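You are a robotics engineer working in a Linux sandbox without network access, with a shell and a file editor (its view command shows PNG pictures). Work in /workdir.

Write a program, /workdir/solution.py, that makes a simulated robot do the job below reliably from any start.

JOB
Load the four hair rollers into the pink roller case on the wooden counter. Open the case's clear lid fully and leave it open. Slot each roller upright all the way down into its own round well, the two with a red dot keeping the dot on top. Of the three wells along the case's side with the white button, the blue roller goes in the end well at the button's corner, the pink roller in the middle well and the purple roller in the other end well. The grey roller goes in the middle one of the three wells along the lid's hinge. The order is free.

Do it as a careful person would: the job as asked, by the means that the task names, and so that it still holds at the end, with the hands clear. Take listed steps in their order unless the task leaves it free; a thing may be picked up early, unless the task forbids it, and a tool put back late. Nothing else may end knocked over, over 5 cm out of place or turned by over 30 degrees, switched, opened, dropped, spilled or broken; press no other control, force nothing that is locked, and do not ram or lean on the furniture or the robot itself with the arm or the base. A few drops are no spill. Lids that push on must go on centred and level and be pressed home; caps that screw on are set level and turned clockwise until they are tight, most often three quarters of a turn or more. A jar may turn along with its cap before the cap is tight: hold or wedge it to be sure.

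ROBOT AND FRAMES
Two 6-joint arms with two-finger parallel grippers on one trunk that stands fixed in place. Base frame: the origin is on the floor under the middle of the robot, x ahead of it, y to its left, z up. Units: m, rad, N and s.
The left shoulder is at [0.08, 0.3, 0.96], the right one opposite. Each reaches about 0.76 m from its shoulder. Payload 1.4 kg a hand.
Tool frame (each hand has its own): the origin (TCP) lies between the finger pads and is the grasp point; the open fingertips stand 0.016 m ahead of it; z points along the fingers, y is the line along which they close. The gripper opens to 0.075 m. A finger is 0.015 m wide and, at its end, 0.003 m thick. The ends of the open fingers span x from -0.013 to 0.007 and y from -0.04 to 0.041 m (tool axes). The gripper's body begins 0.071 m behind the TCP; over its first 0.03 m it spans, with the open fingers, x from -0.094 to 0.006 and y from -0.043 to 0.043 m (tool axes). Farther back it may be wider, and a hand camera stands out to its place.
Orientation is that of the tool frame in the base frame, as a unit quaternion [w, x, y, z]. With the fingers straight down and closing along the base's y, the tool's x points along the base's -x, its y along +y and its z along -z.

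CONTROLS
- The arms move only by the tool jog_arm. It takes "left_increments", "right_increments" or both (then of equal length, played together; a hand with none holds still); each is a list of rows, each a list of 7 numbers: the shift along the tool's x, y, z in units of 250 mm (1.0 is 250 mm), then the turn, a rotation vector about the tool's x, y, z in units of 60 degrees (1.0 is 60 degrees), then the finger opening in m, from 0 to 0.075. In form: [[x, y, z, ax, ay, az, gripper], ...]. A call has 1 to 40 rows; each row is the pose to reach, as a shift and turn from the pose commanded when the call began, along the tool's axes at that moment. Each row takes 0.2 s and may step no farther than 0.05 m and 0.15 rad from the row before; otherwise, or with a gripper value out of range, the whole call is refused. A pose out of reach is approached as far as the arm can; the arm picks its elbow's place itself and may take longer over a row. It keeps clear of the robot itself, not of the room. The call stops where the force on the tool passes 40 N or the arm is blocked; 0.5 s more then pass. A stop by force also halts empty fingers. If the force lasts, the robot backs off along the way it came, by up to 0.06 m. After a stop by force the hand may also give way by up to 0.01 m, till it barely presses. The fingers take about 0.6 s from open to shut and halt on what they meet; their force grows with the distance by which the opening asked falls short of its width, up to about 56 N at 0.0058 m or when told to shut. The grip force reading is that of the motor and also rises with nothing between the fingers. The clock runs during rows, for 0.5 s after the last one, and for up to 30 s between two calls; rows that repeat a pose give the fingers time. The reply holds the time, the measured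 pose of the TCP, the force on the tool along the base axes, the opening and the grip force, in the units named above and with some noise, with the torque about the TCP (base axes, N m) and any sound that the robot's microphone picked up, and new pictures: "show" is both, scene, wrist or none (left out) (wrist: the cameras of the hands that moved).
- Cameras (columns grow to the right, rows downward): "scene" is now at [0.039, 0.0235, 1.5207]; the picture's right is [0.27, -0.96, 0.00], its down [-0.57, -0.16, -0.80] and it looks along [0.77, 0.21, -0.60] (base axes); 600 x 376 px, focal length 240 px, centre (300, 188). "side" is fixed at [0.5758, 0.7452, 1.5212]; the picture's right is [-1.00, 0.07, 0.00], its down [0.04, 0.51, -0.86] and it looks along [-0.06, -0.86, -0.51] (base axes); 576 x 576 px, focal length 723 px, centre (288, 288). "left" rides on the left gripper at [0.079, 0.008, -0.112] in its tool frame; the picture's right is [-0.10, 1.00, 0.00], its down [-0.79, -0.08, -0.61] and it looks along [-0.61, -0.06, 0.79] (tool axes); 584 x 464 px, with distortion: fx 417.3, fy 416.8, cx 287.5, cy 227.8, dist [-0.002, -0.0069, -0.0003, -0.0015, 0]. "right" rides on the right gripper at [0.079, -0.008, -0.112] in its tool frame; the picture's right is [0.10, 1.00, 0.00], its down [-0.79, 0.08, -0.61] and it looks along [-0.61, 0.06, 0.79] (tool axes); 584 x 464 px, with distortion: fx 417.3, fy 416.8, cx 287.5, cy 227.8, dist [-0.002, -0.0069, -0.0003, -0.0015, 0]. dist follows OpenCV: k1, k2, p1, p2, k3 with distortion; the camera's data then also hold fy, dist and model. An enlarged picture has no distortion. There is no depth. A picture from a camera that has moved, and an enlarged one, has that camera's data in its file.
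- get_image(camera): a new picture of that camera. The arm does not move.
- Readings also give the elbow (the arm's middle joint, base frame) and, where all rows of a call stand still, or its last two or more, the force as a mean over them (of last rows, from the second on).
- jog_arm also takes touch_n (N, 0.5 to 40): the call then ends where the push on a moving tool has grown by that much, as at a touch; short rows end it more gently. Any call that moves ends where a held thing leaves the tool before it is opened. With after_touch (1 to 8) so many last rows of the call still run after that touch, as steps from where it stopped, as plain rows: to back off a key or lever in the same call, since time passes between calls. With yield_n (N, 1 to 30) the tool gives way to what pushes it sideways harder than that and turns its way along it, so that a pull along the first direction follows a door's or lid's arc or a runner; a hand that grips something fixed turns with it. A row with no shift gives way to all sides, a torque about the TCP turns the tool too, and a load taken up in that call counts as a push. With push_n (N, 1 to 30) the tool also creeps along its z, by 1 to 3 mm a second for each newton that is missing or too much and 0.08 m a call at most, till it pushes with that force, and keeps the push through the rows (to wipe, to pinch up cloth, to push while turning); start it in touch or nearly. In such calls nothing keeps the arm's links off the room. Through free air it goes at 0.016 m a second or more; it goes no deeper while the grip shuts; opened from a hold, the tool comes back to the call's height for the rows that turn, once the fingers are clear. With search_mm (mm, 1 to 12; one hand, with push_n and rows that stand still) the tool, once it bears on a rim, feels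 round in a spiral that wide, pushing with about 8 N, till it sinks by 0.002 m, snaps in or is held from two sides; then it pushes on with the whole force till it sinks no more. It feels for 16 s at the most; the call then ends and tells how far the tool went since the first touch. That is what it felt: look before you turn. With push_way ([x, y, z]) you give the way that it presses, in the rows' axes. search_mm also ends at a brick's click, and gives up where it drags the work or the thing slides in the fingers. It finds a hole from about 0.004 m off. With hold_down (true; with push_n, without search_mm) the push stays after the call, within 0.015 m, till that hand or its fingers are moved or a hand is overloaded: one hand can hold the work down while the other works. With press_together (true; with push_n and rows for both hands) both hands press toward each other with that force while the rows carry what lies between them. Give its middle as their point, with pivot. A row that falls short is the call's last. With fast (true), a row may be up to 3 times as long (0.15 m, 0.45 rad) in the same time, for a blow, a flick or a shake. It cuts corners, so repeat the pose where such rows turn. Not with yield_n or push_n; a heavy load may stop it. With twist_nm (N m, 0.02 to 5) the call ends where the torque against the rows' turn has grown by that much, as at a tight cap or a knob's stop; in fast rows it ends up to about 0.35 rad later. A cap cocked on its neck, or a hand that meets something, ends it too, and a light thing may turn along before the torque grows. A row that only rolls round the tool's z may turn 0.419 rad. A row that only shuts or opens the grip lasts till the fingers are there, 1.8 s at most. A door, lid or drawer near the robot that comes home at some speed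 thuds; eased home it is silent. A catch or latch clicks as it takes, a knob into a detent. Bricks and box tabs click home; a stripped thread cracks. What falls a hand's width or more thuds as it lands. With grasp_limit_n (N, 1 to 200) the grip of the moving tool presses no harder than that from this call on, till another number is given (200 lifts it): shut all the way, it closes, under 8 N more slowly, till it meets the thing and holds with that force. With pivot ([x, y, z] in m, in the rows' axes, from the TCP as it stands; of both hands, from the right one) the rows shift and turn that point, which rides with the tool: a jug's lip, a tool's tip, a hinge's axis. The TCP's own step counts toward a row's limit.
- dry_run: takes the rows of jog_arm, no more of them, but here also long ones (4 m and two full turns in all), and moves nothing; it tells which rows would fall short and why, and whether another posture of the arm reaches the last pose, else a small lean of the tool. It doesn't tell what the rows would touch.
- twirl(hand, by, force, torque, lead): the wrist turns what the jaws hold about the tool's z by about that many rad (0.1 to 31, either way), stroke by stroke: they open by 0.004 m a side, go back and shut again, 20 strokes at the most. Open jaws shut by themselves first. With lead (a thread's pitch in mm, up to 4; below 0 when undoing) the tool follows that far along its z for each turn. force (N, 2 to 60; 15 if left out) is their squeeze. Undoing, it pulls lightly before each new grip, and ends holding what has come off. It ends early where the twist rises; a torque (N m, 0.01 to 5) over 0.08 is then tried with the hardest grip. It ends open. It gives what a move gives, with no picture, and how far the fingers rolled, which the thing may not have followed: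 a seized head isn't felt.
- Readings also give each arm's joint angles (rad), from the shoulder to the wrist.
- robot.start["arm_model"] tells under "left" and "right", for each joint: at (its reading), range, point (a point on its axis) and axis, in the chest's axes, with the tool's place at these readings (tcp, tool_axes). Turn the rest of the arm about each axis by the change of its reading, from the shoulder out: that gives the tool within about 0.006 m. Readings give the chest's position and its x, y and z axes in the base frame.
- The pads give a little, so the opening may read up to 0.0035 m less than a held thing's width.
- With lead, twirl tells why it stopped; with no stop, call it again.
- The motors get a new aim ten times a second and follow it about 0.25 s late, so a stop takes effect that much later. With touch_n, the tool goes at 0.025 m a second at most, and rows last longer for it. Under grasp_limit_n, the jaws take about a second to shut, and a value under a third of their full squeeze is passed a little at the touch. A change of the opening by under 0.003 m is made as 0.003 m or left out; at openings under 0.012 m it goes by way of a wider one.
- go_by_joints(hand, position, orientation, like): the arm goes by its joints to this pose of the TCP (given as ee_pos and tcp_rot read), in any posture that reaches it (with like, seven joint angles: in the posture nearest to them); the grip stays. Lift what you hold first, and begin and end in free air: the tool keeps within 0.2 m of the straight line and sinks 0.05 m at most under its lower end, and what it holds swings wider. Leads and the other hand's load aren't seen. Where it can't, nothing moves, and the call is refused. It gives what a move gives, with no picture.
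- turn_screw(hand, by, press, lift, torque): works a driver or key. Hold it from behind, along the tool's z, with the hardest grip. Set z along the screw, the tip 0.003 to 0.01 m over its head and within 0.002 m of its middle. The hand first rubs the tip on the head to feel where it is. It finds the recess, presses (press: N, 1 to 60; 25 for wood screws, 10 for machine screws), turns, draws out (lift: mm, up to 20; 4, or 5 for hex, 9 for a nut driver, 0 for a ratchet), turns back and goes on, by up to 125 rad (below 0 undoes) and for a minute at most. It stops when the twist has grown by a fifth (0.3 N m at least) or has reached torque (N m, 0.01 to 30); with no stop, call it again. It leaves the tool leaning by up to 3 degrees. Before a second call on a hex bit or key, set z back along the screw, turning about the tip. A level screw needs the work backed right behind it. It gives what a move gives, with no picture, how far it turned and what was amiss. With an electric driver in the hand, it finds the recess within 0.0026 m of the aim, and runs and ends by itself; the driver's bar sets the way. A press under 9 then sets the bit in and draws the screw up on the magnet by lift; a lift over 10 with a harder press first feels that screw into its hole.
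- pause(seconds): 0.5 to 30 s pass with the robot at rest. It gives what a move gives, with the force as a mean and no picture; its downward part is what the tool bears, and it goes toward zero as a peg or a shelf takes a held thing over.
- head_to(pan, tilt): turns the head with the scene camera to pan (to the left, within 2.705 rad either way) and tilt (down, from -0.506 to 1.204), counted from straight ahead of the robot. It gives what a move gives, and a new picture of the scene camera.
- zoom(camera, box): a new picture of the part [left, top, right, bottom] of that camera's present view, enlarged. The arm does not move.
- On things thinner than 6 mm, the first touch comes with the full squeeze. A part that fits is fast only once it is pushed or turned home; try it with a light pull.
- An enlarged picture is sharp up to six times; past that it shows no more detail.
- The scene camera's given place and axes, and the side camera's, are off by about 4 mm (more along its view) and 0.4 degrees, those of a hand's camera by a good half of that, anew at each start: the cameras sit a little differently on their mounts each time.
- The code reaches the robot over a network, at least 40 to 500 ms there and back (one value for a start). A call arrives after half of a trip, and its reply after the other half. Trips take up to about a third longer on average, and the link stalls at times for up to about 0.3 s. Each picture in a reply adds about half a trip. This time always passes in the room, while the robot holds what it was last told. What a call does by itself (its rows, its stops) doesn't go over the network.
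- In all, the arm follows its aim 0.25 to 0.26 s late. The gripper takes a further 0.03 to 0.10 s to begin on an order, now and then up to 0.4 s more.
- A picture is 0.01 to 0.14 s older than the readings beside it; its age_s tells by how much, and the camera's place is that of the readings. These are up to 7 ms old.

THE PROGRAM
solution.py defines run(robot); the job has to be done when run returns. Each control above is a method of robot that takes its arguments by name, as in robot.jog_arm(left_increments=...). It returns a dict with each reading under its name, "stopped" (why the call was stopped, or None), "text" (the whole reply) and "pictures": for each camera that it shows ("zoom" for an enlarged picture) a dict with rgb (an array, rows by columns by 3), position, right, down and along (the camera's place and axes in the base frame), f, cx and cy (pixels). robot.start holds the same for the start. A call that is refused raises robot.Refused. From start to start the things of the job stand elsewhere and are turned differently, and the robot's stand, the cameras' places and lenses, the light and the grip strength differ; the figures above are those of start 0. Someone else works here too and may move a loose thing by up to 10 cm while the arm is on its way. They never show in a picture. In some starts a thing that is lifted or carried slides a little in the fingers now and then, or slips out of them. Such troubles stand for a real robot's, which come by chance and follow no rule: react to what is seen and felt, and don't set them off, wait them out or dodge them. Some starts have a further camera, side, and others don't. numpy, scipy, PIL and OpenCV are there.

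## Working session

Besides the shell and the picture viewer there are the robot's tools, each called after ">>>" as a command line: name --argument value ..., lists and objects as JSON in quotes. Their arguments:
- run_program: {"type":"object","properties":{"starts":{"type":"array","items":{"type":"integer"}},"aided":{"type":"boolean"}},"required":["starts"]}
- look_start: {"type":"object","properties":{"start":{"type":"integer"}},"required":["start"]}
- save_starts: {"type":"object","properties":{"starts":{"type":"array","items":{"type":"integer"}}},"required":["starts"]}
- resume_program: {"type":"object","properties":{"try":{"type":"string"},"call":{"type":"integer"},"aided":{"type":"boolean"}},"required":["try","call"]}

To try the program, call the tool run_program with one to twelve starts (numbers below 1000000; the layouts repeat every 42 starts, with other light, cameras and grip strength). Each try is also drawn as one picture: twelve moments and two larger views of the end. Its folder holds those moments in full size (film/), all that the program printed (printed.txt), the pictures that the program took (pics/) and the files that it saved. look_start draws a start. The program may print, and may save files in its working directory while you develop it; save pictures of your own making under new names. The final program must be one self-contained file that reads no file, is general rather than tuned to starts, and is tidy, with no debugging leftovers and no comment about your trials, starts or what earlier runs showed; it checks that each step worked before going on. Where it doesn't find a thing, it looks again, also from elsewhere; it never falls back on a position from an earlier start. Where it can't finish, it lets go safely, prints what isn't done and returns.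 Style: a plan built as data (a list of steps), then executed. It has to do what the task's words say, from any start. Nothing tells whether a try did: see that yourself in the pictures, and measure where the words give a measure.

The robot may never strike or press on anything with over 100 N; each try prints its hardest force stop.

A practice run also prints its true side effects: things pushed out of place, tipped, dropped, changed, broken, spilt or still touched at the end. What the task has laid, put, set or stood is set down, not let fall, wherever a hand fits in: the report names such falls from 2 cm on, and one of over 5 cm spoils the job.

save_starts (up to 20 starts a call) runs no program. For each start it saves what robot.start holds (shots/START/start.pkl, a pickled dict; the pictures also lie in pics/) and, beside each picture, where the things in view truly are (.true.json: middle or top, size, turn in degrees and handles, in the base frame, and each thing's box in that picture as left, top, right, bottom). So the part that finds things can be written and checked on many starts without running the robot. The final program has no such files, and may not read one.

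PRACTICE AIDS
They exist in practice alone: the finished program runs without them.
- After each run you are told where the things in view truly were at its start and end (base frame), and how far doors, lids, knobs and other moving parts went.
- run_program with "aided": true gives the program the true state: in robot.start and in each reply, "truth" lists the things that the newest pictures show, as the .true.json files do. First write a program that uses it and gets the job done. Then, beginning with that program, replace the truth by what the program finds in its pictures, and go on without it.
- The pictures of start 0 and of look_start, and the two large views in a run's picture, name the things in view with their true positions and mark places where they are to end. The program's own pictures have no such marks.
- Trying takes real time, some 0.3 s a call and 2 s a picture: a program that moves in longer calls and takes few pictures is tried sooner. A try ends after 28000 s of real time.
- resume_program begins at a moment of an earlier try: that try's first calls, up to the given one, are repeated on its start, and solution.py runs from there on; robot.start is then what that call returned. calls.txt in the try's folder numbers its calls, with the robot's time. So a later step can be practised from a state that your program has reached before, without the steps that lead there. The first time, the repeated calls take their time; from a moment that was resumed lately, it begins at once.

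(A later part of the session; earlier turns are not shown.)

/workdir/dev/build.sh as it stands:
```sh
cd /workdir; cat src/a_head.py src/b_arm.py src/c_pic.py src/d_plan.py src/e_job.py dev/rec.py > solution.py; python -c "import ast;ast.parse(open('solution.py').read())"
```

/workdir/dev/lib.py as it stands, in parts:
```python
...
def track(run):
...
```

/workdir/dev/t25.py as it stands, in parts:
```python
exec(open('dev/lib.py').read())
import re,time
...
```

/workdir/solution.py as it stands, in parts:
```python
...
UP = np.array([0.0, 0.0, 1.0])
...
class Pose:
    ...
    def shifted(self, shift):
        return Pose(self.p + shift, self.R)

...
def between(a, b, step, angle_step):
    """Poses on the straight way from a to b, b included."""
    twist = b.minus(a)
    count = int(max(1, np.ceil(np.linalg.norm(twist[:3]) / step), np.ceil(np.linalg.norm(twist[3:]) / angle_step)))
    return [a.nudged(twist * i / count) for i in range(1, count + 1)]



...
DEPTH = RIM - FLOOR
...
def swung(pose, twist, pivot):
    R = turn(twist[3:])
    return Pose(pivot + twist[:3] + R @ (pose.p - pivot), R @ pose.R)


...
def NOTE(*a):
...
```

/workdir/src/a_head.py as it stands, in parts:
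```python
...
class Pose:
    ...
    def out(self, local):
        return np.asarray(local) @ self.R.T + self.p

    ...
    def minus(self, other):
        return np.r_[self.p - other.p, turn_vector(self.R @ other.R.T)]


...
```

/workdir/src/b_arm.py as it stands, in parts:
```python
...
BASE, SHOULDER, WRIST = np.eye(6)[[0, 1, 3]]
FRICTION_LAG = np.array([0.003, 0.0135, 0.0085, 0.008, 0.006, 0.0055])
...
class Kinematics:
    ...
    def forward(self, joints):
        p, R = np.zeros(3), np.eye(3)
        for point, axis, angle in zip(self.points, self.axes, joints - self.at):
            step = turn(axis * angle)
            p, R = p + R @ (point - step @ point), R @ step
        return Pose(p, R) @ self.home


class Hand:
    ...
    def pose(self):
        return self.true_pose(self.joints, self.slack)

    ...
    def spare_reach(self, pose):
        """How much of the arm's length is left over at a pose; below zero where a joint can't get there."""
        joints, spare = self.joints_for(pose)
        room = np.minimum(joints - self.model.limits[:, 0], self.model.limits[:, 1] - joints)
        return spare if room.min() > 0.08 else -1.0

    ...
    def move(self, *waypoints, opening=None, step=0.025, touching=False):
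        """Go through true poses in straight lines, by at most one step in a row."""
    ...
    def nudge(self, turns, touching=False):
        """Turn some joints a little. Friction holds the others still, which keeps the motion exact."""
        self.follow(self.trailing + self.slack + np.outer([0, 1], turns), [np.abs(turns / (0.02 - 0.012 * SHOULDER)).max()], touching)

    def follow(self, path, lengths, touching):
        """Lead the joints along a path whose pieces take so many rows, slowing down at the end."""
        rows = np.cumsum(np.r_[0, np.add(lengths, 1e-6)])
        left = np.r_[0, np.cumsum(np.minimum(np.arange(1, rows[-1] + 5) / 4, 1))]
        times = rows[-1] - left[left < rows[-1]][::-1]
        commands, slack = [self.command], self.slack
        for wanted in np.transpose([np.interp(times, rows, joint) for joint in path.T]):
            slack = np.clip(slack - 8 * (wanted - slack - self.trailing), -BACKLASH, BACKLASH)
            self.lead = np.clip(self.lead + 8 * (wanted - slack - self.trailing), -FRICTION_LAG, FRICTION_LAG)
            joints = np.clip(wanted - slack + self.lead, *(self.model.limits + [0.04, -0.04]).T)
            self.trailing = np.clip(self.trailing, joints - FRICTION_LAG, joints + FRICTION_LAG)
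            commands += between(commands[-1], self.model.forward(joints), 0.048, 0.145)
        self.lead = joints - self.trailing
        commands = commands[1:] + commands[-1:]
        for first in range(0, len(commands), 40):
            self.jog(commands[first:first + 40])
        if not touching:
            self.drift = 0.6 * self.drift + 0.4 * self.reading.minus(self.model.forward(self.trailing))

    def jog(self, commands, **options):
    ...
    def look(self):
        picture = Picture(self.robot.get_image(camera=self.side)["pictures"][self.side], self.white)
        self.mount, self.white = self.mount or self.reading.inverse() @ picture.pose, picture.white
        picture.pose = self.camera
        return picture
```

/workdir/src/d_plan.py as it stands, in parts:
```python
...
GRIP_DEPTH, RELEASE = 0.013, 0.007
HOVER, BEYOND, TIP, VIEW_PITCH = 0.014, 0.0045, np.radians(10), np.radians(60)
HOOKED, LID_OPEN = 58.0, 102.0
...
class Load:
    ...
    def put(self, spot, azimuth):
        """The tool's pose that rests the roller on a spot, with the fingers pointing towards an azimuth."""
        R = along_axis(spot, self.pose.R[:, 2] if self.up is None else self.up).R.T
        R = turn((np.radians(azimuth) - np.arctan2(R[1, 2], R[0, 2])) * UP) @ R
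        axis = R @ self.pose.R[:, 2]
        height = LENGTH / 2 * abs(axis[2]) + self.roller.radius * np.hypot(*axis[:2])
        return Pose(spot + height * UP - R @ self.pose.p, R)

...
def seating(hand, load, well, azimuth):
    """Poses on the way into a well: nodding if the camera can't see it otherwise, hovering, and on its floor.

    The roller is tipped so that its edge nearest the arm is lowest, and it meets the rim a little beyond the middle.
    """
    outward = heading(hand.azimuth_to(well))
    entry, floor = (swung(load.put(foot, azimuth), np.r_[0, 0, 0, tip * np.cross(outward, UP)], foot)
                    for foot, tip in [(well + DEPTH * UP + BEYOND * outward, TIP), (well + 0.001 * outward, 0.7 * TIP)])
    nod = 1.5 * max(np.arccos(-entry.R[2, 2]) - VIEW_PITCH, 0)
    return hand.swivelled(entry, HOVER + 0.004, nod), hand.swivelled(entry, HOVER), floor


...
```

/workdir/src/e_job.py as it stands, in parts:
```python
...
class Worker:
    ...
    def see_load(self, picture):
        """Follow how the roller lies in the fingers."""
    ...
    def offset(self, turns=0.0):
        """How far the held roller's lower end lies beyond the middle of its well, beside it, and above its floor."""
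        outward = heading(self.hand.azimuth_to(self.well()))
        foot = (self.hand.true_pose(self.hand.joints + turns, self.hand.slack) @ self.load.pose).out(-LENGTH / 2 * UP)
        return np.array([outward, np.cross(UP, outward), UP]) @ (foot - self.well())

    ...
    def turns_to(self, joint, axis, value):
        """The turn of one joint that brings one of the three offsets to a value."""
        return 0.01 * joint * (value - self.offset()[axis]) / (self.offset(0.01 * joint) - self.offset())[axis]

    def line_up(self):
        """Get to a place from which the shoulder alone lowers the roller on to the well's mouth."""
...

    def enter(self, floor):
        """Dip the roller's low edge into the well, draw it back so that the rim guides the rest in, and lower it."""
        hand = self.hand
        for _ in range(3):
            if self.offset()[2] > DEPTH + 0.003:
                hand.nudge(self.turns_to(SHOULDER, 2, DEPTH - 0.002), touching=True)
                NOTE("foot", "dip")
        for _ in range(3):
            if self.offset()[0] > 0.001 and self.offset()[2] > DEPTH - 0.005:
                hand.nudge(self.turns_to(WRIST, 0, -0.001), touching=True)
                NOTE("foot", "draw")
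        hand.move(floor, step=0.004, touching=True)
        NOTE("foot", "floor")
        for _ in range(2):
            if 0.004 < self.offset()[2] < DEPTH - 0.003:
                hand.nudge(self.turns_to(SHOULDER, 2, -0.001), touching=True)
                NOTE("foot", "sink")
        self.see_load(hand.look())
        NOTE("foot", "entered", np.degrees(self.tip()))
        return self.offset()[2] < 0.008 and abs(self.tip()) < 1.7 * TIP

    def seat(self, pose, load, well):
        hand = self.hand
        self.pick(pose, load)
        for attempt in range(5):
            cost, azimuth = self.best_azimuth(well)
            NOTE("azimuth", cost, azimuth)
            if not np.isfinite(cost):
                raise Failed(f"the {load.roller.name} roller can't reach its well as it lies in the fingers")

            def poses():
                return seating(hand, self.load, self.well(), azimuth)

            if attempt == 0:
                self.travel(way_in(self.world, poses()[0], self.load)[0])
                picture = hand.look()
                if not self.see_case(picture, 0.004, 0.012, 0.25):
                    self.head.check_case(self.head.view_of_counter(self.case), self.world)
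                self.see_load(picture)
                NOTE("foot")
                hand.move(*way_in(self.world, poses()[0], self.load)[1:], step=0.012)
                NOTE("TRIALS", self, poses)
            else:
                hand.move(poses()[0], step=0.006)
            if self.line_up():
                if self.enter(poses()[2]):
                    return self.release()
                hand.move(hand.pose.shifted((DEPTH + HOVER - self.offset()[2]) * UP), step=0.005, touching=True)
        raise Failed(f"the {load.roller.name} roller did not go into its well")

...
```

```bash
cd /workdir; grep -E "RESULT|FAILED|gap|PLAN|STEP" runs/017_start3/out.txt; grep -E "foot" runs/017_start3/out.txt | head -70
```

```text
[10] PLAN (calibrate:l calibrate:r) 
[10] STEP (calibrate:l) 
[22] STEP (calibrate:r) 
[34] PLAN (hook_lid:l push_lid:l seat:l:grey67 seat:r:blue55 seat:l:pink55 seat:l:purple52) 
[34] STEP (hook_lid:l) 
[54] STEP (push_lid:l) 
[65] STEP (seat:l:grey67) 
[75] gap 34.6 
[91] RESULT grey 0 0 False 
[103] RESULT grey 0 3 False 
[115] RESULT grey -2 0 False 
[130] RESULT grey 3 -3 False 
[146] RESULT grey 4 0 False 
[167] STEP (seat:r:blue55) 
[175] gap 31.5 
[190] RESULT blue 4 3 False 
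[200] RESULT blue -2 0 True 
[217] STEP (seat:l:pink55) 
[226] gap 27.0 
[247] STEP (seat:l:purple52) 
[255] gap 35.0 
[272] RESULT purple 0 0 False 
[293] RESULT purple 0 3 True 
[306] RESULT purple -2 0 True 
[318] RESULT purple 3 -3 False 
[330] RESULT purple 4 0 False 
[348] PLAN () 
[79] foot [-155.0 -8.0 44.2]  err [0.421 0.036 0.255] tilt 7
[81] foot [-69.2 1.2 32.8] base -0.897 wrist -78.5  err [-0.893 0.338 1.025] tilt 7
[83] foot [4.7 -0.9 35.7] base -0.705 wrist -0.741  err [-0.909 0.043 0.135] tilt 11
[83] foot [4.7 -0.9 35.7] TRIAL 0 0  err [-0.909 0.043 0.135] tilt 11
[84] foot [4.3 -0.7 22.9] dip 
[85] foot [2.8 -0.6 21.1] draw 
[86] foot [1.2 -0.5 20.7] draw 
[87] foot [-1.3 -0.2 17.1] draw 
[88] foot [0.3 0.5 12.8] floor 
[89] foot [1.1 0.7 11.0] sink 
[90] foot [2.3 0.7 9.0] sink 
[91] foot [-0.6 0.9 8.8] entered 4.4  err [-0.8 1.4 -1.3] tilt 6
[94] foot [-81.3 3.1 34.5] base 0.767 wrist -94.2  err [-0.472 -0.486 0.517] tilt 10
[96] foot [5.7 0.3 39.2] base 0.426 wrist 0.440  err [-1.219 0.135 0.499] tilt 12
[97] foot [5.8 -2.7 39.8] TRIAL 0 3 
[98] foot [6.8 -4.4 24.4] dip 
[99] foot [5.9 -4.8 23.0] draw 
[100] foot [4.3 -4.5 21.8] draw 
[101] foot [2.5 -3.8 21.0] draw 
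[102] foot [1.8 -0.8 19.1] floor 
[103] foot [0.6 -0.6 19.0] entered 5.6  err [0.766 0.454 -0.123] tilt 8
[106] foot [-82.6 2.3 37.6] base -0.127 wrist -98.8  err [-0.530 0.461 0.876] tilt 9
[108] foot [4.5 -0.4 40.5] base -0.168 wrist -1.5  err [-1.228 0.411 0.631] tilt 13
[109] foot [2.9 -0.1 38.4] TRIAL -2 0 
[110] foot [2.6 -0.1 21.9] dip 
[111] foot [2.2 -0.3 20.9] draw 
[112] foot [2.0 -0.4 20.7] draw 
[113] foot [1.3 -0.3 20.3] draw 
[114] foot [1.2 -1.0 19.3] floor 
[115] foot [-0.6 -0.8 19.1] entered 5.6  err [-1.264 -0.135 -1.024] tilt 7
[118] foot [-79.6 4.3 38.0] base 1.9 wrist -94.6  err [-0.345 -0.160 1.020] tilt 9
[120] foot [3.8 -1.9 38.4] base -1.7 wrist -2.4  err [-1.6 0.8 0.7] tilt 12
[122] foot [6.0 -0.4 41.9] base -0.134 wrist 0.612  err [-0.272 1.082 0.066] tilt 13
[123] foot [7.3 4.2 43.9] TRIAL 3 -3 
[124] foot [8.8 6.1 25.3] dip 
[125] foot [9.2 6.1 25.0] dip 
[126] foot [7.8 6.1 23.6] draw 
[127] foot [6.0 5.0 22.3] draw 
[128] foot [2.8 4.8 21.3] draw 
[129] foot [2.1 -0.1 19.4] floor 
[130] foot [0.6 0.3 19.2] entered 5.8  err [0.992 -0.005 -0.923] tilt 8
[133] foot [-81.1 3.6 41.0] base 1.4 wrist -98.3  err [0.156 -1.115 1.122] tilt 9
[135] foot [6.0 1.9 41.8] base 2.0 wrist 0.709  err [-0.489 0.201 -0.224] tilt 14
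[137] foot [6.0 0.4 41.2] base 0.629 wrist 0.723  err [0.463 -0.799 0.198] tilt 14
[138] foot [7.6 -1.3 36.6] TRIAL 4 0 
[139] foot [8.0 -2.4 23.8] dip 
[140] foot [6.2 -2.1 21.8] draw 
[141] foot [4.8 -1.8 20.5] draw 
[142] foot [2.0 -1.3 19.4] draw 
[143] foot [0.9 0.2 11.6] floor 
[144] foot [1.2 0.3 10.7] sink 
[145] foot [1.7 0.3 9.5] sink 
[146] foot [-1.6 0.9 8.9] entered 2.6  err [0.4 0.5 -2.1] tilt 6
[149] foot [-86.2 2.6 34.2] base 0.188 wrist -105.0  err [-0.512 -0.397 1.243] tilt 10
[151] foot [4.6 1.3 43.2] base 1.4 wrist -1.7  err [-0.849 0.137 0.279] tilt 14
[153] foot [5.1 -0.1 43.1] base 0.122 wrist -0.786  err [-0.571 -1.191 0.023] tilt 14
[154] foot [5.0 -0.4 22.7] dip 
[155] foot [3.6 -0.6 21.3] draw 
[156] foot [2.8 -0.6 20.2] draw 
[157] foot [2.0 -0.9 19.7] draw 
[158] foot [0.3 -0.9 12.1] floor 
[159] foot [0.9 -0.9 10.6] sink 
[160] foot [1.9 -1.1 7.9] sink 
[161] foot [-0.8 -1.9 7.6] entered 3.6  err [-0.2 -1.8 -1.5] tilt 5
[179] foot [-82.4 12.0 44.9]  err [1.129 -0.691 0.869] tilt 6
[181] foot [-19.8 0.6 42.2] base -0.254 wrist -23.6  err [1.268 -0.425 0.047] tilt 7
[183] foot [3.3 0.2 32.5] base -0.015 wrist -1.9  err [0.858 0.152 0.932] tilt 11
[184] foot [6.6 0.3 28.9] TRIAL 4 3 
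[185] foot [8.6 1.5 23.9] dip 
[186] foot [6.7 1.5 23.6] draw 
```

View /workdir/runs/017_start3/film.png

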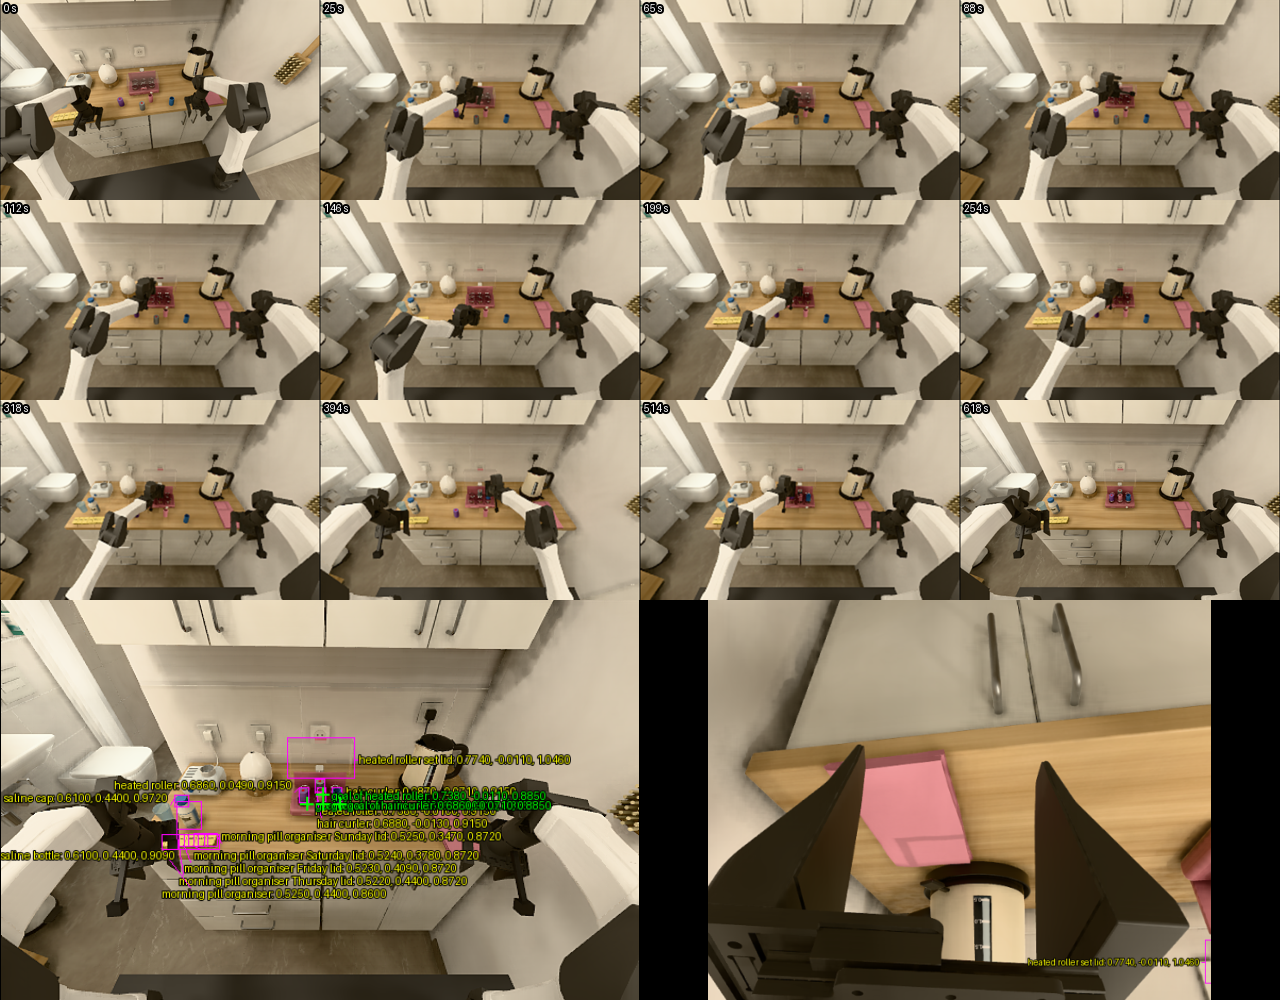

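```bash
cd /workdir && grep -E "foot" runs/017_start3/out.txt | sed -n '71,200p' | cut -c1-110
```

```text
[187] foot [5.2 1.4 22.8] draw 
[188] foot [4.0 1.4 22.5] draw 
[189] foot [7.7 -1.7 21.5] floor 
[190] foot [7.9 -1.8 21.5] entered 8.5  err [2.3 -2.2 0.2] tilt 10
[193] foot [-22.0 2.1 37.9] base -2.0 wrist -25.6  err [1.9 -0.1 0.7] tilt 10
[195] foot [4.9 -0.4 37.8] base 0.633 wrist -0.605  err [1.7 -0.7 0.8] tilt 15
[196] foot [0.5 -1.1 33.1] TRIAL -2 0 
[197] foot [0.5 -1.7 24.6] dip 
[198] foot [4.5 -1.1 7.5] floor 
[199] foot [4.6 -1.5 2.7] sink 
[200] foot [5.1 -1.6 2.8] entered 8.0  err [3.7 -0.3 0.6] tilt 9
[203] foot [-5.5 -0.7 38.9] base 0.951 wrist -10.1  err [1.7 0.0 0.5] tilt 10
[205] foot [4.3 0.5 34.7] base -0.334 wrist -0.978  err [1.8 -0.6 0.2] tilt 12
[206] foot [4.5 0.3 25.2] dip 
[207] foot [4.6 0.5 22.3] dip 
[208] foot [0.3 0.4 16.1] draw 
[209] foot [3.8 0.5 9.2] floor 
[210] foot [3.8 -0.4 2.5] sink 
[211] foot [4.8 -0.4 2.9] entered 8.4  err [2.7 -0.1 0.5] tilt 9
[230] foot [-93.8 -0.7 44.5]  err [0.889 -1.138 0.478] tilt 7
[232] foot [-19.2 1.1 33.6] base 1.2 wrist -22.6  err [1.5 -0.9 0.5] tilt 5
[234] foot [2.6 0.7 36.8] base 0.804 wrist -2.8  err [0.399 -0.365 0.359] tilt 10
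[236] foot [5.3 0.7 37.2] base 0.824 wrist -0.121  err [0.503 -0.205 0.602] tilt 11
[237] foot [5.8 0.5 23.0] dip 
[238] foot [-2.1 0.6 13.3] draw 
[239] foot [3.2 0.3 5.7] floor 
[240] foot [4.7 -0.8 2.4] sink 
[241] foot [4.7 -0.8 2.4] entered 7.2  err [0.684 0.290 0.153] tilt 7
[259] foot [-78.4 -13.0 46.1]  err [0.168 -0.647 0.997] tilt 9
[261] foot [-8.4 -2.0 38.0] base -2.7 wrist -12.5  err [-0.428 -0.664 0.661] tilt 9
[263] foot [2.3 0.6 29.1] base 0.526 wrist -2.5  err [-0.221 -0.588 0.587] tilt 10
[265] foot [4.9 0.5 31.5] base 0.680 wrist -0.254  err [0.577 0.010 0.970] tilt 11
[265] foot [4.9 0.5 31.5] TRIAL 0 0  err [0.577 0.010 0.970] tilt 11
[266] foot [7.8 0.6 26.3] dip 
[267] foot [7.1 0.8 22.8] dip 
[268] foot [5.7 0.7 21.6] draw 
[269] foot [4.1 0.4 21.0] draw 
[270] foot [2.3 0.4 20.3] draw 
[271] foot [8.8 -2.2 22.1] floor 
[272] foot [7.2 -2.3 21.4] entered 8.2  err [-0.372 -1.166 -0.911] tilt 10
[275] foot [-12.5 1.7 40.3] base 0.895 wrist -16.6  err [-0.244 -1.126 0.951] tilt 9
[277] foot [1.3 0.9 32.7] base 0.802 wrist -3.7  err [-0.682 -0.210 0.142] tilt 12
[279] foot [8.9 0.4 39.2] base 0.919 wrist 3.1  err [0.013 -0.501 0.313] tilt 14
[281] foot [2.3 1.0 32.6] base 0.971 wrist -2.8  err [-0.024 -0.144 -0.028] tilt 12
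[283] foot [5.9 0.5 36.7] base 0.784 wrist 0.377  err [-0.089 -0.762 0.925] tilt 13
[284] foot [6.0 -1.5 36.7] TRIAL 0 3 
[285] foot [8.0 -2.1 25.4] dip 
[286] foot [7.9 -1.5 22.9] dip 
[287] foot [5.6 -1.3 21.5] draw 
[288] foot [4.4 -1.2 21.0] draw 
[289] foot [2.2 -1.1 20.4] draw 
[290] foot [0.9 -0.1 8.3] floor 
[291] foot [1.1 -0.1 7.8] sink 
[292] foot [1.3 -0.3 6.7] sink 
[293] foot [0.4 -0.4 6.3] entered 5.8  err [-0.194 -0.498 -0.842] tilt 7
[296] foot [-10.1 1.2 43.0] base 0.599 wrist -14.4  err [0.122 -0.964 0.686] tilt 9
[298] foot [5.2 1.1 38.0] base 1.3 wrist -0.352  err [0.788 -0.610 0.378] tilt 12
[299] foot [3.4 0.9 37.4] TRIAL -2 0 
[300] foot [1.8 0.7 21.2] dip 
[301] foot [1.8 0.8 21.2] draw 
[302] foot [-0.2 1.0 19.6] draw 
[303] foot [1.7 0.6 9.1] floor 
[304] foot [1.6 0.6 8.0] sink 
[305] foot [1.7 0.6 7.3] sink 
[306] foot [0.4 0.5 6.9] entered 6.1  err [-0.413 0.387 -0.241] tilt 7
[309] foot [-13.1 0.9 39.5] base 0.074 wrist -16.9  err [-0.531 -0.527 0.304] tilt 9
[311] foot [4.7 -0.3 34.2] base -0.129 wrist -0.571  err [-0.158 -0.937 0.492] tilt 12
[312] foot [7.8 3.4 36.6] TRIAL 3 -3 
[313] foot [10.2 3.9 24.5] dip 
[314] foot [8.3 4.0 23.7] draw 
[315] foot [5.3 4.3 23.3] draw 
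[316] foot [3.5 4.5 22.8] draw 
[317] foot [9.7 -1.1 22.3] floor 
[318] foot [8.7 -1.0 22.0] entered 8.8  err [-0.195 -0.417 -0.385] tilt 10
[321] foot [-9.2 0.5 38.1] base -0.133 wrist -13.4  err [-0.363 -1.065 0.818] tilt 9
[323] foot [3.0 -0.2 36.1] base -0.205 wrist -2.3  err [0.591 -0.269 0.500] tilt 11
[324] foot [6.8 -0.4 36.9] TRIAL 4 0 
[325] foot [7.9 -0.7 22.7] dip 
[326] foot [4.5 -0.5 21.3] draw 
[327] foot [2.5 -0.3 20.5] draw 
[328] foot [1.9 -0.4 20.4] draw 
[329] foot [9.5 -0.5 22.0] floor 
[330] foot [8.1 -0.7 21.5] entered 8.9  err [-0.711 -0.071 -0.912] tilt 10
[333] foot [-12.4 1.7 40.4] base 0.859 wrist -16.5  err [-0.012 -1.038 1.081] tilt 9
[335] foot [3.5 0.5 36.3] base 0.560 wrist -1.9  err [0.225 -0.690 0.626] tilt 12
[336] foot [4.9 0.4 23.3] dip 
[337] foot [2.1 0.2 20.7] draw 
[338] foot [-0.3 0.4 19.1] draw 
[339] foot [1.4 0.3 9.2] floor 
[340] foot [1.9 0.2 7.8] sink 
[341] foot [1.8 0.3 7.0] sink 
[342] foot [0.8 0.2 6.7] entered 6.6  err [-0.294 0.214 -0.508] tilt 7
```

```bash
cd /workdir && cat > dev/t26.py <<'EOF'
exec(open('dev/lib.py').read())
run=sys.argv[1]; side=sys.argv[2]; a,b=int(sys.argv[3]),int(sys.argv[4])
start,T=track(run); K,rec=T[side]
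notes={}
for l in open(run+'/out.txt'):
    if 'foot' in l: notes[int(l[1:l.index(']')])]=l[l.index('foot')+5:].strip()[:34]
prev=None
f=lambda v:' '.join('%6.1f'%x for x in v[:4]*1000)
print('call  dcmd(1..4)                  dq                          lag')
for r in rec:
    if a<=r['i']<=b: print(r['i'],'|',f(r['path'][-1]-r['path'][0]),'|',f(r['q']-prev['q']),'|',f(r['path'][-1]-r['q']),'|',len(r['path'])-1,notes.get(r['i'],notes.get(r['i']+1,'')))
    prev=r
EOF
python dev/t26.py runs/017_start3 left 260 342
cat > dev/t27.py <<'EOF'
exec(open('dev/lib.py').read())
for run in sys.argv[1:]:
  start,log,notes=pickle.load(open(run+'/log.pkl','rb'))[:3]
  start,T=track(run)
  for side in T:
    K,rec=T[side]; X=[];Y=[]
    for r in rec:
        o=log[r['i']-1][2]; W=np.r_[o[side+'_wrist_force'],o[side+'_wrist_torque']]
        J=np.array([K.forward(r['q']+1e-5*e).minus(K.forward(r['q']))/1e-5 for e in np.eye(6)])
        X.append(r['path'][-1]-r['q']); Y.append(J@W)
    X=np.array(X);Y=np.array(Y)
    print(run,side,len(X),[ '%.1f(%.2f)'%(np.polyfit(X[:,j],Y[:,j],1)[0],np.corrcoef(X[:,j],Y[:,j])[0,1]) for j in range(6)])
EOF
python dev/t27.py runs/017_start3 runs/014_start2
```

```text
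call  dcmd(1..4)                  dq                          lag
260 |  -43.0  305.6 -449.9  155.7 |  -38.0  307.5 -470.3  155.8 |   -1.2    5.4   13.0  -16.3 | 12 [-8.4 -2.0 38.0] base -2.7 wrist -
262 |   -8.3   25.6   -0.0  -73.7 |   -5.6   27.0    9.6  -66.4 |   -3.9    4.1    3.4  -23.7 | 7 [2.3 0.6 29.1] base 0.526 wrist -2
264 |   -0.0    0.0   -0.0  -14.6 |   -0.7    1.1   -2.3  -11.3 |   -3.1    2.9    5.7  -27.0 | 3 [4.9 0.5 31.5] TRIAL 0 0  err [0.5
266 |   -0.0   17.7   -0.0    0.0 |   -0.2   13.3    0.8  -18.5 |   -3.0    7.3    4.8   -8.5 | 5 [7.8 0.6 26.3] dip
267 |   -0.0    9.6   -0.0    0.0 |   -0.4    2.2    6.4   -4.2 |   -2.6   14.7   -1.5   -4.3 | 4 [7.1 0.8 22.8] dip
268 |    0.0   -0.0    0.0   57.0 |    0.2    3.0   -9.2   16.5 |   -2.7   11.6    7.7   36.2 | 5 [5.7 0.7 21.6] draw
269 |    0.0   -0.0    0.0   33.8 |    0.9   -0.1   -4.8   13.8 |   -3.6   11.7   12.6   56.2 | 5 [4.1 0.4 21.0] draw
270 |    0.0   -0.0    0.0   25.3 |   -0.2   -1.7   -0.1    9.3 |   -3.4   13.4   12.7   72.1 | 4 [2.3 0.4 20.3] draw
271 |   10.3   38.6  -65.1  -51.2 |    5.6   28.3  -53.6   19.6 |    1.2   23.7    1.3    1.3 | 7 [8.8 -2.2 22.1] floor
273 |    0.7  -50.0  -61.8   47.6 |    0.1    0.1  -69.9   65.5 |    1.9  -26.4    9.4  -16.6 | 10 
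274 |    0.7 -101.8  169.6  -47.3 |    0.1 -103.4  171.5  -52.7 |    2.5  -24.9    7.5  -11.2 | 8 [-12.5 1.7 40.3] base 0.895 wrist 
276 |   -0.0   64.0   -0.0  -97.6 |    2.9   36.0    5.1  -87.6 |   -0.4    3.1    2.3  -21.2 | 8 [1.3 0.9 32.7] base 0.802 wrist -3
278 |   -0.0    0.0   -0.0  -21.8 |   -1.0   -0.3    0.3  -28.7 |    0.6    3.5    2.1  -14.3 | 4 [8.9 0.4 39.2] base 0.919 wrist 3.
280 |    0.0   -0.0    0.0   34.3 |    1.0    0.4    0.3   27.9 |   -0.4    3.0    1.7   -8.0 | 4 [2.3 1.0 32.6] base 0.971 wrist -2
282 |   -0.0    0.0   -0.0  -32.5 |   -0.3   -0.2   -0.9  -15.8 |   -0.1    3.2    2.6  -24.7 | 4 [5.9 0.5 36.7] base 0.784 wrist 0.
284 |    4.6    0.0   -0.0    0.0 |    3.9    0.5   -0.1   -1.2 |    0.5    2.7    2.7  -23.4 | 2 [6.0 -1.5 36.7] TRIAL 0 3
285 |   -0.0   25.5   -0.0    0.0 |    1.1   21.4    1.8  -17.2 |   -0.6    6.8    0.9   -6.3 | 6 [8.0 -2.1 25.4] dip
286 |   -0.0    8.3   -0.0    0.0 |   -0.5    5.2   -3.0    2.5 |   -0.1    9.9    3.9   -8.8 | 4 [7.9 -1.5 22.9] dip
287 |    0.0   -0.0    0.0   62.1 |   -0.9   -0.1   -4.8   17.6 |    0.8   10.1    8.7   35.7 | 5 [5.6 -1.3 21.5] draw
288 |    0.0   -0.0    0.0   33.6 |    0.2    1.3   -6.3   12.7 |    0.6    8.8   15.0   56.6 | 5 [4.4 -1.2 21.0] draw
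289 |    0.0   -0.0    0.0   27.7 |    0.3   -1.8   -2.9   15.1 |    0.3   10.6   17.9   69.2 | 4 [2.2 -1.1 20.4] draw
290 |  -17.8   50.7 -108.1    5.4 |  -13.2   53.0  -94.3   99.4 |   -4.3    8.3    4.2  -24.8 | 8 [0.9 -0.1 8.3] floor
291 |   -0.0   14.3   -0.0    0.0 |    0.7    1.5   -1.0   -0.0 |   -4.9   21.2    5.2  -24.8 | 5 [1.1 -0.1 7.8] sink
292 |   -0.0   13.5   -0.0    0.0 |   -0.1    6.3  -10.5    8.5 |   -4.8   28.4   15.6  -33.3 | 5 [1.3 -0.3 6.7] sink
294 |   -2.2  -57.2 -139.8  141.5 |   -2.6   -8.7 -118.4  109.8 |   -4.4  -20.2   -5.7   -1.6 | 14 
295 |   13.0 -112.9  230.4 -148.7 |    6.9 -106.8  209.7 -128.7 |    1.7  -26.3   15.0  -21.5 | 10 [-10.1 1.2 43.0] base 0.599 wrist 
297 |   -0.0   64.1   -0.0  -84.6 |    1.0   32.2    7.2  -85.5 |    0.7    5.6    7.8  -20.6 | 8 [5.2 1.1 38.0] base 1.3 wrist -0.3
299 |    0.0  -31.2    0.0   27.8 |    1.2   -1.6   -1.2   10.8 |   -0.5  -24.0    8.9   -3.6 | 3 [3.4 0.9 37.4] TRIAL -2 0
300 |   -0.0   53.7   -0.0    0.0 |    0.6   22.1    5.1   -2.8 |   -1.1    7.5    3.9   -0.8 | 6 [1.8 0.7 21.2] dip
301 |    0.0   -0.0    0.0   14.1 |   -0.2    0.1   -0.1   -0.0 |   -0.9    7.4    3.9   13.3 | 3 [1.8 0.8 21.2] draw
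302 |    0.0   -0.0    0.0   14.2 |   -0.8    0.0   -1.7   12.0 |   -0.1    7.4    5.6   15.6 | 3 [-0.2 1.0 19.6] draw
303 |   -7.8   53.7  -78.2   32.4 |   -4.6   48.1  -72.5   59.1 |   -3.3   13.0   -0.0  -11.2 | 7 [1.7 0.6 9.1] floor
304 |   -0.0   15.6   -0.0    0.0 |    0.7    5.1   -8.6    8.4 |   -4.0   23.5    8.6  -19.6 | 5 [1.6 0.6 8.0] sink
305 |   -0.0   13.9   -0.0    0.0 |   -1.3    1.2    0.2   -0.8 |   -2.7   36.2    8.4  -18.7 | 5 [1.7 0.6 7.3] sink
307 |   -3.8  -66.8 -120.5  124.1 |   -3.7   -8.7 -111.1  108.9 |   -2.8  -21.9   -1.0   -3.5 | 14 
308 |   13.7 -104.6  210.0 -129.9 |    8.5  -97.2  186.9 -104.6 |    2.4  -29.3   22.1  -28.8 | 9 [-13.1 0.9 39.5] base 0.074 wrist 
310 |   -0.0   63.2   -0.0  -99.6 |    1.3   30.7   17.9 -106.9 |    1.1    3.2    4.2  -21.5 | 8 [4.7 -0.3 34.2] base -0.129 wrist 
312 |  -14.3    6.4   -0.0  -17.6 |   -8.8    1.7   -0.4  -16.1 |   -4.4    7.8    4.5  -23.0 | 4 [7.8 3.4 36.6] TRIAL 3 -3
313 |   -0.0   25.4   -0.0    0.0 |   -0.3   24.5   -0.6  -17.5 |   -4.1    8.7    5.1   -5.5 | 6 [10.2 3.9 24.5] dip
314 |    0.0   -0.0    0.0   74.7 |    0.3   -2.3    0.2   10.8 |   -4.4   10.9    5.0   58.4 | 6 [8.3 4.0 23.7] draw
315 |    0.0   -0.0    0.0   47.8 |   -0.4    1.8  -18.0   35.7 |   -4.0    9.1   23.0   70.6 | 5 [5.3 4.3 23.3] draw
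316 |    0.0   -0.0    0.0   31.7 |    0.9   -1.4   -2.2   11.6 |   -4.9   10.4   25.1   90.7 | 5 [3.5 4.5 22.8] draw
317 |   13.5   52.0 -101.2  -39.5 |    6.7   42.0  -82.3   50.4 |    1.9   20.4    6.2    0.7 | 8 [9.7 -1.1 22.3] floor
319 |  -11.0  -47.8  -62.7   44.0 |   -5.6   -5.0  -62.1   51.3 |   -3.6  -22.3    5.7   -6.5 | 10 
320 |   11.7  -94.5  155.4  -39.5 |    7.5  -82.9  142.3  -30.2 |    0.7  -33.8   18.8  -15.8 | 8 [-9.2 0.5 38.1] base -0.133 wrist 
322 |   -0.0   54.7   -0.0  -78.9 |   -0.2   21.1    7.5  -69.6 |    0.9   -0.3   11.3  -25.1 | 7 [3.0 -0.2 36.1] base -0.205 wrist 
324 |   -0.0    8.5   -0.0  -23.5 |    0.6    4.8    1.8  -23.0 |    0.3    3.4    9.5  -25.6 | 4 [6.8 -0.4 36.9] TRIAL 4 0
325 |   -0.0   25.8   -0.0    0.0 |    0.9   23.9    3.6  -15.0 |   -0.6    5.2    5.9  -10.6 | 6 [7.9 -0.7 22.7] dip
326 |    0.0   -0.0    0.0   61.5 |   -0.8   -0.4   -8.2   26.5 |    0.2    5.7   14.2   24.4 | 5 [4.5 -0.5 21.3] draw
327 |    0.0   -0.0    0.0   28.0 |    0.1    0.6   -7.7   19.1 |    0.1    5.1   21.8   33.3 | 4 [2.5 -0.3 20.5] draw
328 |    0.0   -0.0    0.0   17.2 |    1.3    0.8   -3.8    6.6 |   -1.2    4.3   25.6   43.9 | 4 [1.9 -0.4 20.4] draw
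329 |  -12.4   41.4  -67.2  -31.6 |   -8.2   28.2  -48.9   10.2 |   -5.3   17.5    7.4    2.2 | 6 [9.5 -0.5 22.0] floor
331 |   -0.4  -49.1  -60.4   43.0 |   -0.3   -9.7  -55.0   58.0 |   -5.5  -21.9    1.9  -12.7 | 10 
332 |   11.7  -93.1  145.1  -21.5 |    5.5  -90.3  140.0  -23.8 |    0.7  -24.7    7.1  -10.5 | 7 [-12.4 1.7 40.4] base 0.859 wrist 
334 |   -0.0   64.1   -0.0  -97.4 |    0.7   34.3    1.3  -85.4 |    0.0    5.1    5.8  -22.5 | 8 [3.5 0.5 36.3] base 0.560 wrist -1
336 |   -0.0   24.9   -0.0    0.0 |    0.2   23.3    1.7  -14.7 |   -0.2    6.7    4.1   -7.8 | 6 [4.9 0.4 23.3] dip
337 |    0.0   -0.0    0.0   46.4 |    0.4   -0.2   -1.5   16.4 |   -0.6    7.0    5.5   22.2 | 5 [2.1 0.2 20.7] draw
338 |    0.0   -0.0    0.0   15.4 |   -0.6    1.3   -7.4   20.0 |   -0.0    5.6   12.9   17.6 | 4 [-0.3 0.4 19.1] draw
339 |  -10.6   54.4  -85.3   30.9 |   -6.4   42.1  -60.7   49.5 |   -4.3   17.9  -11.7   -1.0 | 6 [1.4 0.3 9.2] floor
340 |   -0.0   15.7   -0.0    0.0 |    0.3   11.8  -21.9   18.1 |   -4.6   21.8   10.1  -19.1 | 5 [1.9 0.2 7.8] sink
341 |   -0.0   13.5   -0.0    0.0 |   -0.9    0.8    0.7   -0.3 |   -3.7   34.5    9.5  -18.8 | 5 [1.8 0.3 7.0] sink
runs/017_start3 left 196 ['-55.0(-0.42)', '-42.5(-0.70)', '-76.1(-0.67)', '-9.2(-0.38)', '-5.7(-0.22)', '-5.5(-0.33)']
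runs/017_start3 right 41 ['-42.8(-0.32)', '-21.1(-0.38)', '-56.9(-0.45)', '-13.9(-0.33)', '-1.3(-0.05)', '-6.3(-0.50)']
runs/014_start2 left 115 ['-76.8(-0.53)', '-7.5(-0.18)', '-2.2(-0.08)', '-1.3(-0.05)', '-8.9(-0.29)', '-7.1(-0.29)']
runs/014_start2 right 110 ['-60.3(-0.52)', '-18.2(-0.52)', '2.5(0.08)', '-4.3(-0.27)', '-1.1(-0.05)', '-3.2(-0.21)']
```

```bash
cd /workdir && python - <<'EOF'
import re
p='src/b_arm.py'; s=open(p).read()
s=s.replace('''    def follow(self, path, lengths, touching):''','''    def press(self, turns):
        """Change some joints' commands with no allowance for friction. In touch with a thing, this sets the force."""
        joints = self.trailing + self.lead + turns
        self.trailing = np.clip(self.trailing, joints - FRICTION_LAG, joints + FRICTION_LAG)
        self.lead = joints - self.trailing
        commands = between(self.command, self.model.forward(joints), 0.005, 0.012)
        self.jog(commands + commands[-1:])

    def follow(self, path, lengths, touching):''')
open(p,'w').write(s)
p='src/d_plan.py'; s=open(p).read()
s=s.replace("HOVER, BEYOND, TIP, VIEW_PITCH = 0.014, 0.0045,","HOVER, BEYOND, TIP, VIEW_PITCH = 0.014, 0.0055,")
s=s.replace('''    entry, floor = (swung(load.put(foot, azimuth), np.r_[0, 0, 0, tip * np.cross(outward, UP)], foot)
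                    for foot, tip in [(well + DEPTH * UP + BEYOND * outward, TIP), (well + 0.001 * outward, 0.7 * TIP)])
''','''
    def tipped(foot, tip):
        return swung(load.put(foot, azimuth), np.r_[0, 0, 0, tip * np.cross(outward, UP)], foot)

    entry, floors = tipped(well + DEPTH * UP + BEYOND * outward, TIP), [tipped(well, share * TIP) for share in (0.2, 0.45, 0.7)]
    floor = next((pose for pose in floors if hand.spare_reach(pose) > 0.007), floors[-1])
''')
open(p,'w').write(s)
p='src/e_job.py'; s=open(p).read()
a=s.index('    def enter(self, floor):'); b=s.index('    def seat(self')
s=s[:a]+'''    def enter(self, floor):
        """Dip the roller's low edge into the well, draw it back so that the rim guides the rest in, and lower it."""
        hand = self.hand
        hand.press(WRIST * (FRICTION_LAG - hand.lead))
        NOTE("foot", "ready")
        for _ in range(2):
            if self.offset()[2] > DEPTH + 0.005:
                hand.nudge(self.turns_to(SHOULDER, 2, DEPTH + 0.002), touching=True)
                NOTE("foot", "dip")
        free = hand.trailing - hand.joints
        hand.press(-SHOULDER * (0.3 * FRICTION_LAG + hand.lead))
        for _ in range(7):
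            if self.offset()[2] > DEPTH - 0.003 and (hand.trailing - hand.joints - free) @ WRIST < 0.05:
                hand.press(0.02 * WRIST)
                NOTE("foot", "draw", (hand.trailing - hand.joints - free) * 1000)
        for _ in range(3):
            if self.offset()[2] > DEPTH - 0.007:
                hand.nudge(0.01 * SHOULDER, touching=True)
                NOTE("foot", "sink", (hand.trailing - hand.joints - free) * 1000)
        if self.offset()[2] > DEPTH - 0.005:
            return False
        hand.move(floor, step=0.004, touching=True)
        NOTE("foot", "floor")
        for _ in range(2):
            if self.offset()[2] > 0.004:
                hand.nudge(self.turns_to(SHOULDER, 2, -0.001), touching=True)
                NOTE("foot", "sink")
        self.see_load(hand.look())
        NOTE("foot", "entered", np.degrees(self.tip()))
        return self.offset()[2] < DEPTH / 2 and abs(self.tip()) < 1.5 * TIP

'''+s[b:]
open(p,'w').write(s)
EOF
cat > dev/exp2.py <<'EOF'
def trials(self,poses):
    if self.load.roller.name=='pink': return
    hand=self.hand
    for er,et in [(0,0),(0,2.5),(-3,0),(3,-2.5),(4,0),(-2,-2)] if self.load.roller.dotted else [(4,3),(-3,0)]:
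        self.line_up()
        if er or et: hand.nudge(et/700*BASE-er/170*WRIST+er/170*.36*SHOULDER)
        NOTE('foot','TRIAL',er,et)
        ok=self.enter(poses()[2])
        NOTE('RESULT',self.load.roller.name,er,et,ok)
        hand.move(hand.pose.shifted((DEPTH + HOVER - self.offset()[2]) * UP), step=0.005, touching=True)
        hand.move(poses()[0],step=0.006)
EOF
sh dev/build.sh && cat dev/exp2.py >> solution.py && python -c "import solution"
```

```text
(no output)
```

>>> run_program --starts '[4]' --aided true

```text
start 4: the program ran to its end; ended at 842 s after 497 calls; force stops 0; side effects: none; picture: runs/018_start4/film.png
truly, at the start (base frame, m): heated roller set lid middle [0.689, -0.01, 0.938], turned to -0.0 degrees (shut 0.0, open 105.0); heated roller middle [0.52, 0.037, 0.88], turned -96.0 degrees; back middle roller well top [0.736, -0.01, 0.885], turned -90.0 degrees; heated roller middle [0.59, 0.154, 0.88], turned 146.0 degrees; front left roller well top [0.684, 0.05, 0.885], turned -90.0 degrees; hair curler middle [0.588, -0.02, 0.88], turned -166.0 degrees; front middle roller well top [0.684, -0.01, 0.885], turned -90.0 degrees; hair curler middle [0.675, -0.195, 0.88], turned 124.0 degrees; front right roller well top [0.684, -0.07, 0.885], turned -90.0 degrees; morning pill organiser Sunday lid middle [0.525, 0.347, 0.872], turned to -0.0 degrees (shut 0.0, open 115.0); morning pill organiser Friday lid middle [0.523, 0.409, 0.872], turned to -0.0 degrees (shut 0.0, open 115.0); morning pill organiser Thursday lid middle [0.522, 0.44, 0.872], turned to -0.0 degrees (shut 0.0, open 115.0); morning pill organiser middle [0.525, 0.44, 0.86], turned -88.0 degrees; morning pill organiser Wednesday lid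 middle [0.521, 0.471, 0.872], turned to -0.0 degrees (shut 0.0, open 115.0); morning pill organiser Tuesday lid middle [0.52, 0.502, 0.872], turned to -0.0 degrees (shut 0.0, open 115.0); saline bottle middle [0.61, 0.44, 0.909], turned -90.0 degrees
truly, at the end (base frame, m): heated roller set lid middle [0.772, -0.01, 1.046], turned to 105.0 degrees (shut 0.0, open 105.0); heated roller middle [0.736, -0.01, 0.915], turned -111.0 degrees; back middle roller well top [0.736, -0.01, 0.885], turned -90.0 degrees; heated roller middle [0.684, 0.05, 0.915], turned 160.0 degrees; front left roller well top [0.684, 0.05, 0.885], turned -90.0 degrees; hair curler middle [0.686, -0.01, 0.915], turned -129.0 degrees; front middle roller well top [0.684, -0.01, 0.885], turned -90.0 degrees; hair curler middle [0.684, -0.068, 0.915], turned 129.0 degrees; front right roller well top [0.684, -0.07, 0.885], turned -90.0 degrees; morning pill organiser Saturday lid middle [0.524, 0.378, 0.872], turned to -0.0 degrees (shut 0.0, open 115.0); morning pill organiser Friday lid middle [0.523, 0.409, 0.872], turned to -0.0 degrees (shut 0.0, open 115.0); morning pill organiser Sunday lid middle [0.525, 0.347, 0.872], turned to -0.0 degrees (shut 0.0, open 115.0); morning pill organiser Thursday lid middle [0.522, 0.44, 0.872], turned to -0.0 degrees (shut 0.0, open 115.0); morning pill organiser Wednesday lid middle [0.521, 0.471, 0.872], turned to -0.0 degrees (shut 0.0, open 115.0); morning pill organiser middle [0.525, 0.44, 0.86], turned -88.0 degrees; morning pill organiser Tuesday lid middle [0.52, 0.502, 0.872], turned to -0.0 degrees (shut 0.0, open 115.0)
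truly, parts that move: heated roller set lid turns from 0 (shut) to 105 (open) degrees: -0 at the start, -0 to 105 on the way, 105 at the end; morning pill organiser Sunday lid turns from 0 (shut) to 115 (open) degrees: -0 at the start, -0 to -0 on the way, -0 at the end; morning pill organiser Friday lid turns from 0 (shut) to 115 (open) degrees: -0 at the start, -0 to -0 on the way, -0 at the end; morning pill organiser Thursday lid turns from 0 (shut) to 115 (open) degrees: -0 at the start, -0 to -0 on the way, -0 at the end; morning pill organiser Wednesday lid turns from 0 (shut) to 115 (open) degrees: -0 at the start, -0 to -0 on the way, -0 at the end; morning pill organiser Tuesday lid turns from 0 (shut) to 115 (open) degrees: -0 at the start, -0 to -0 on the way, -0 at the end; morning pill organiser Monday lid turns from 0 (shut) to 115 (open) degrees: -0 at the start, -0 to -0 on the way, -0 at the end; morning pill organiser Saturday lid turns from 0 (shut) to 115 (open) degrees: -0 at the start, -0 to -0 on the way, -0 at the end
Done: the lid is open and all four rollers are in their wells
```

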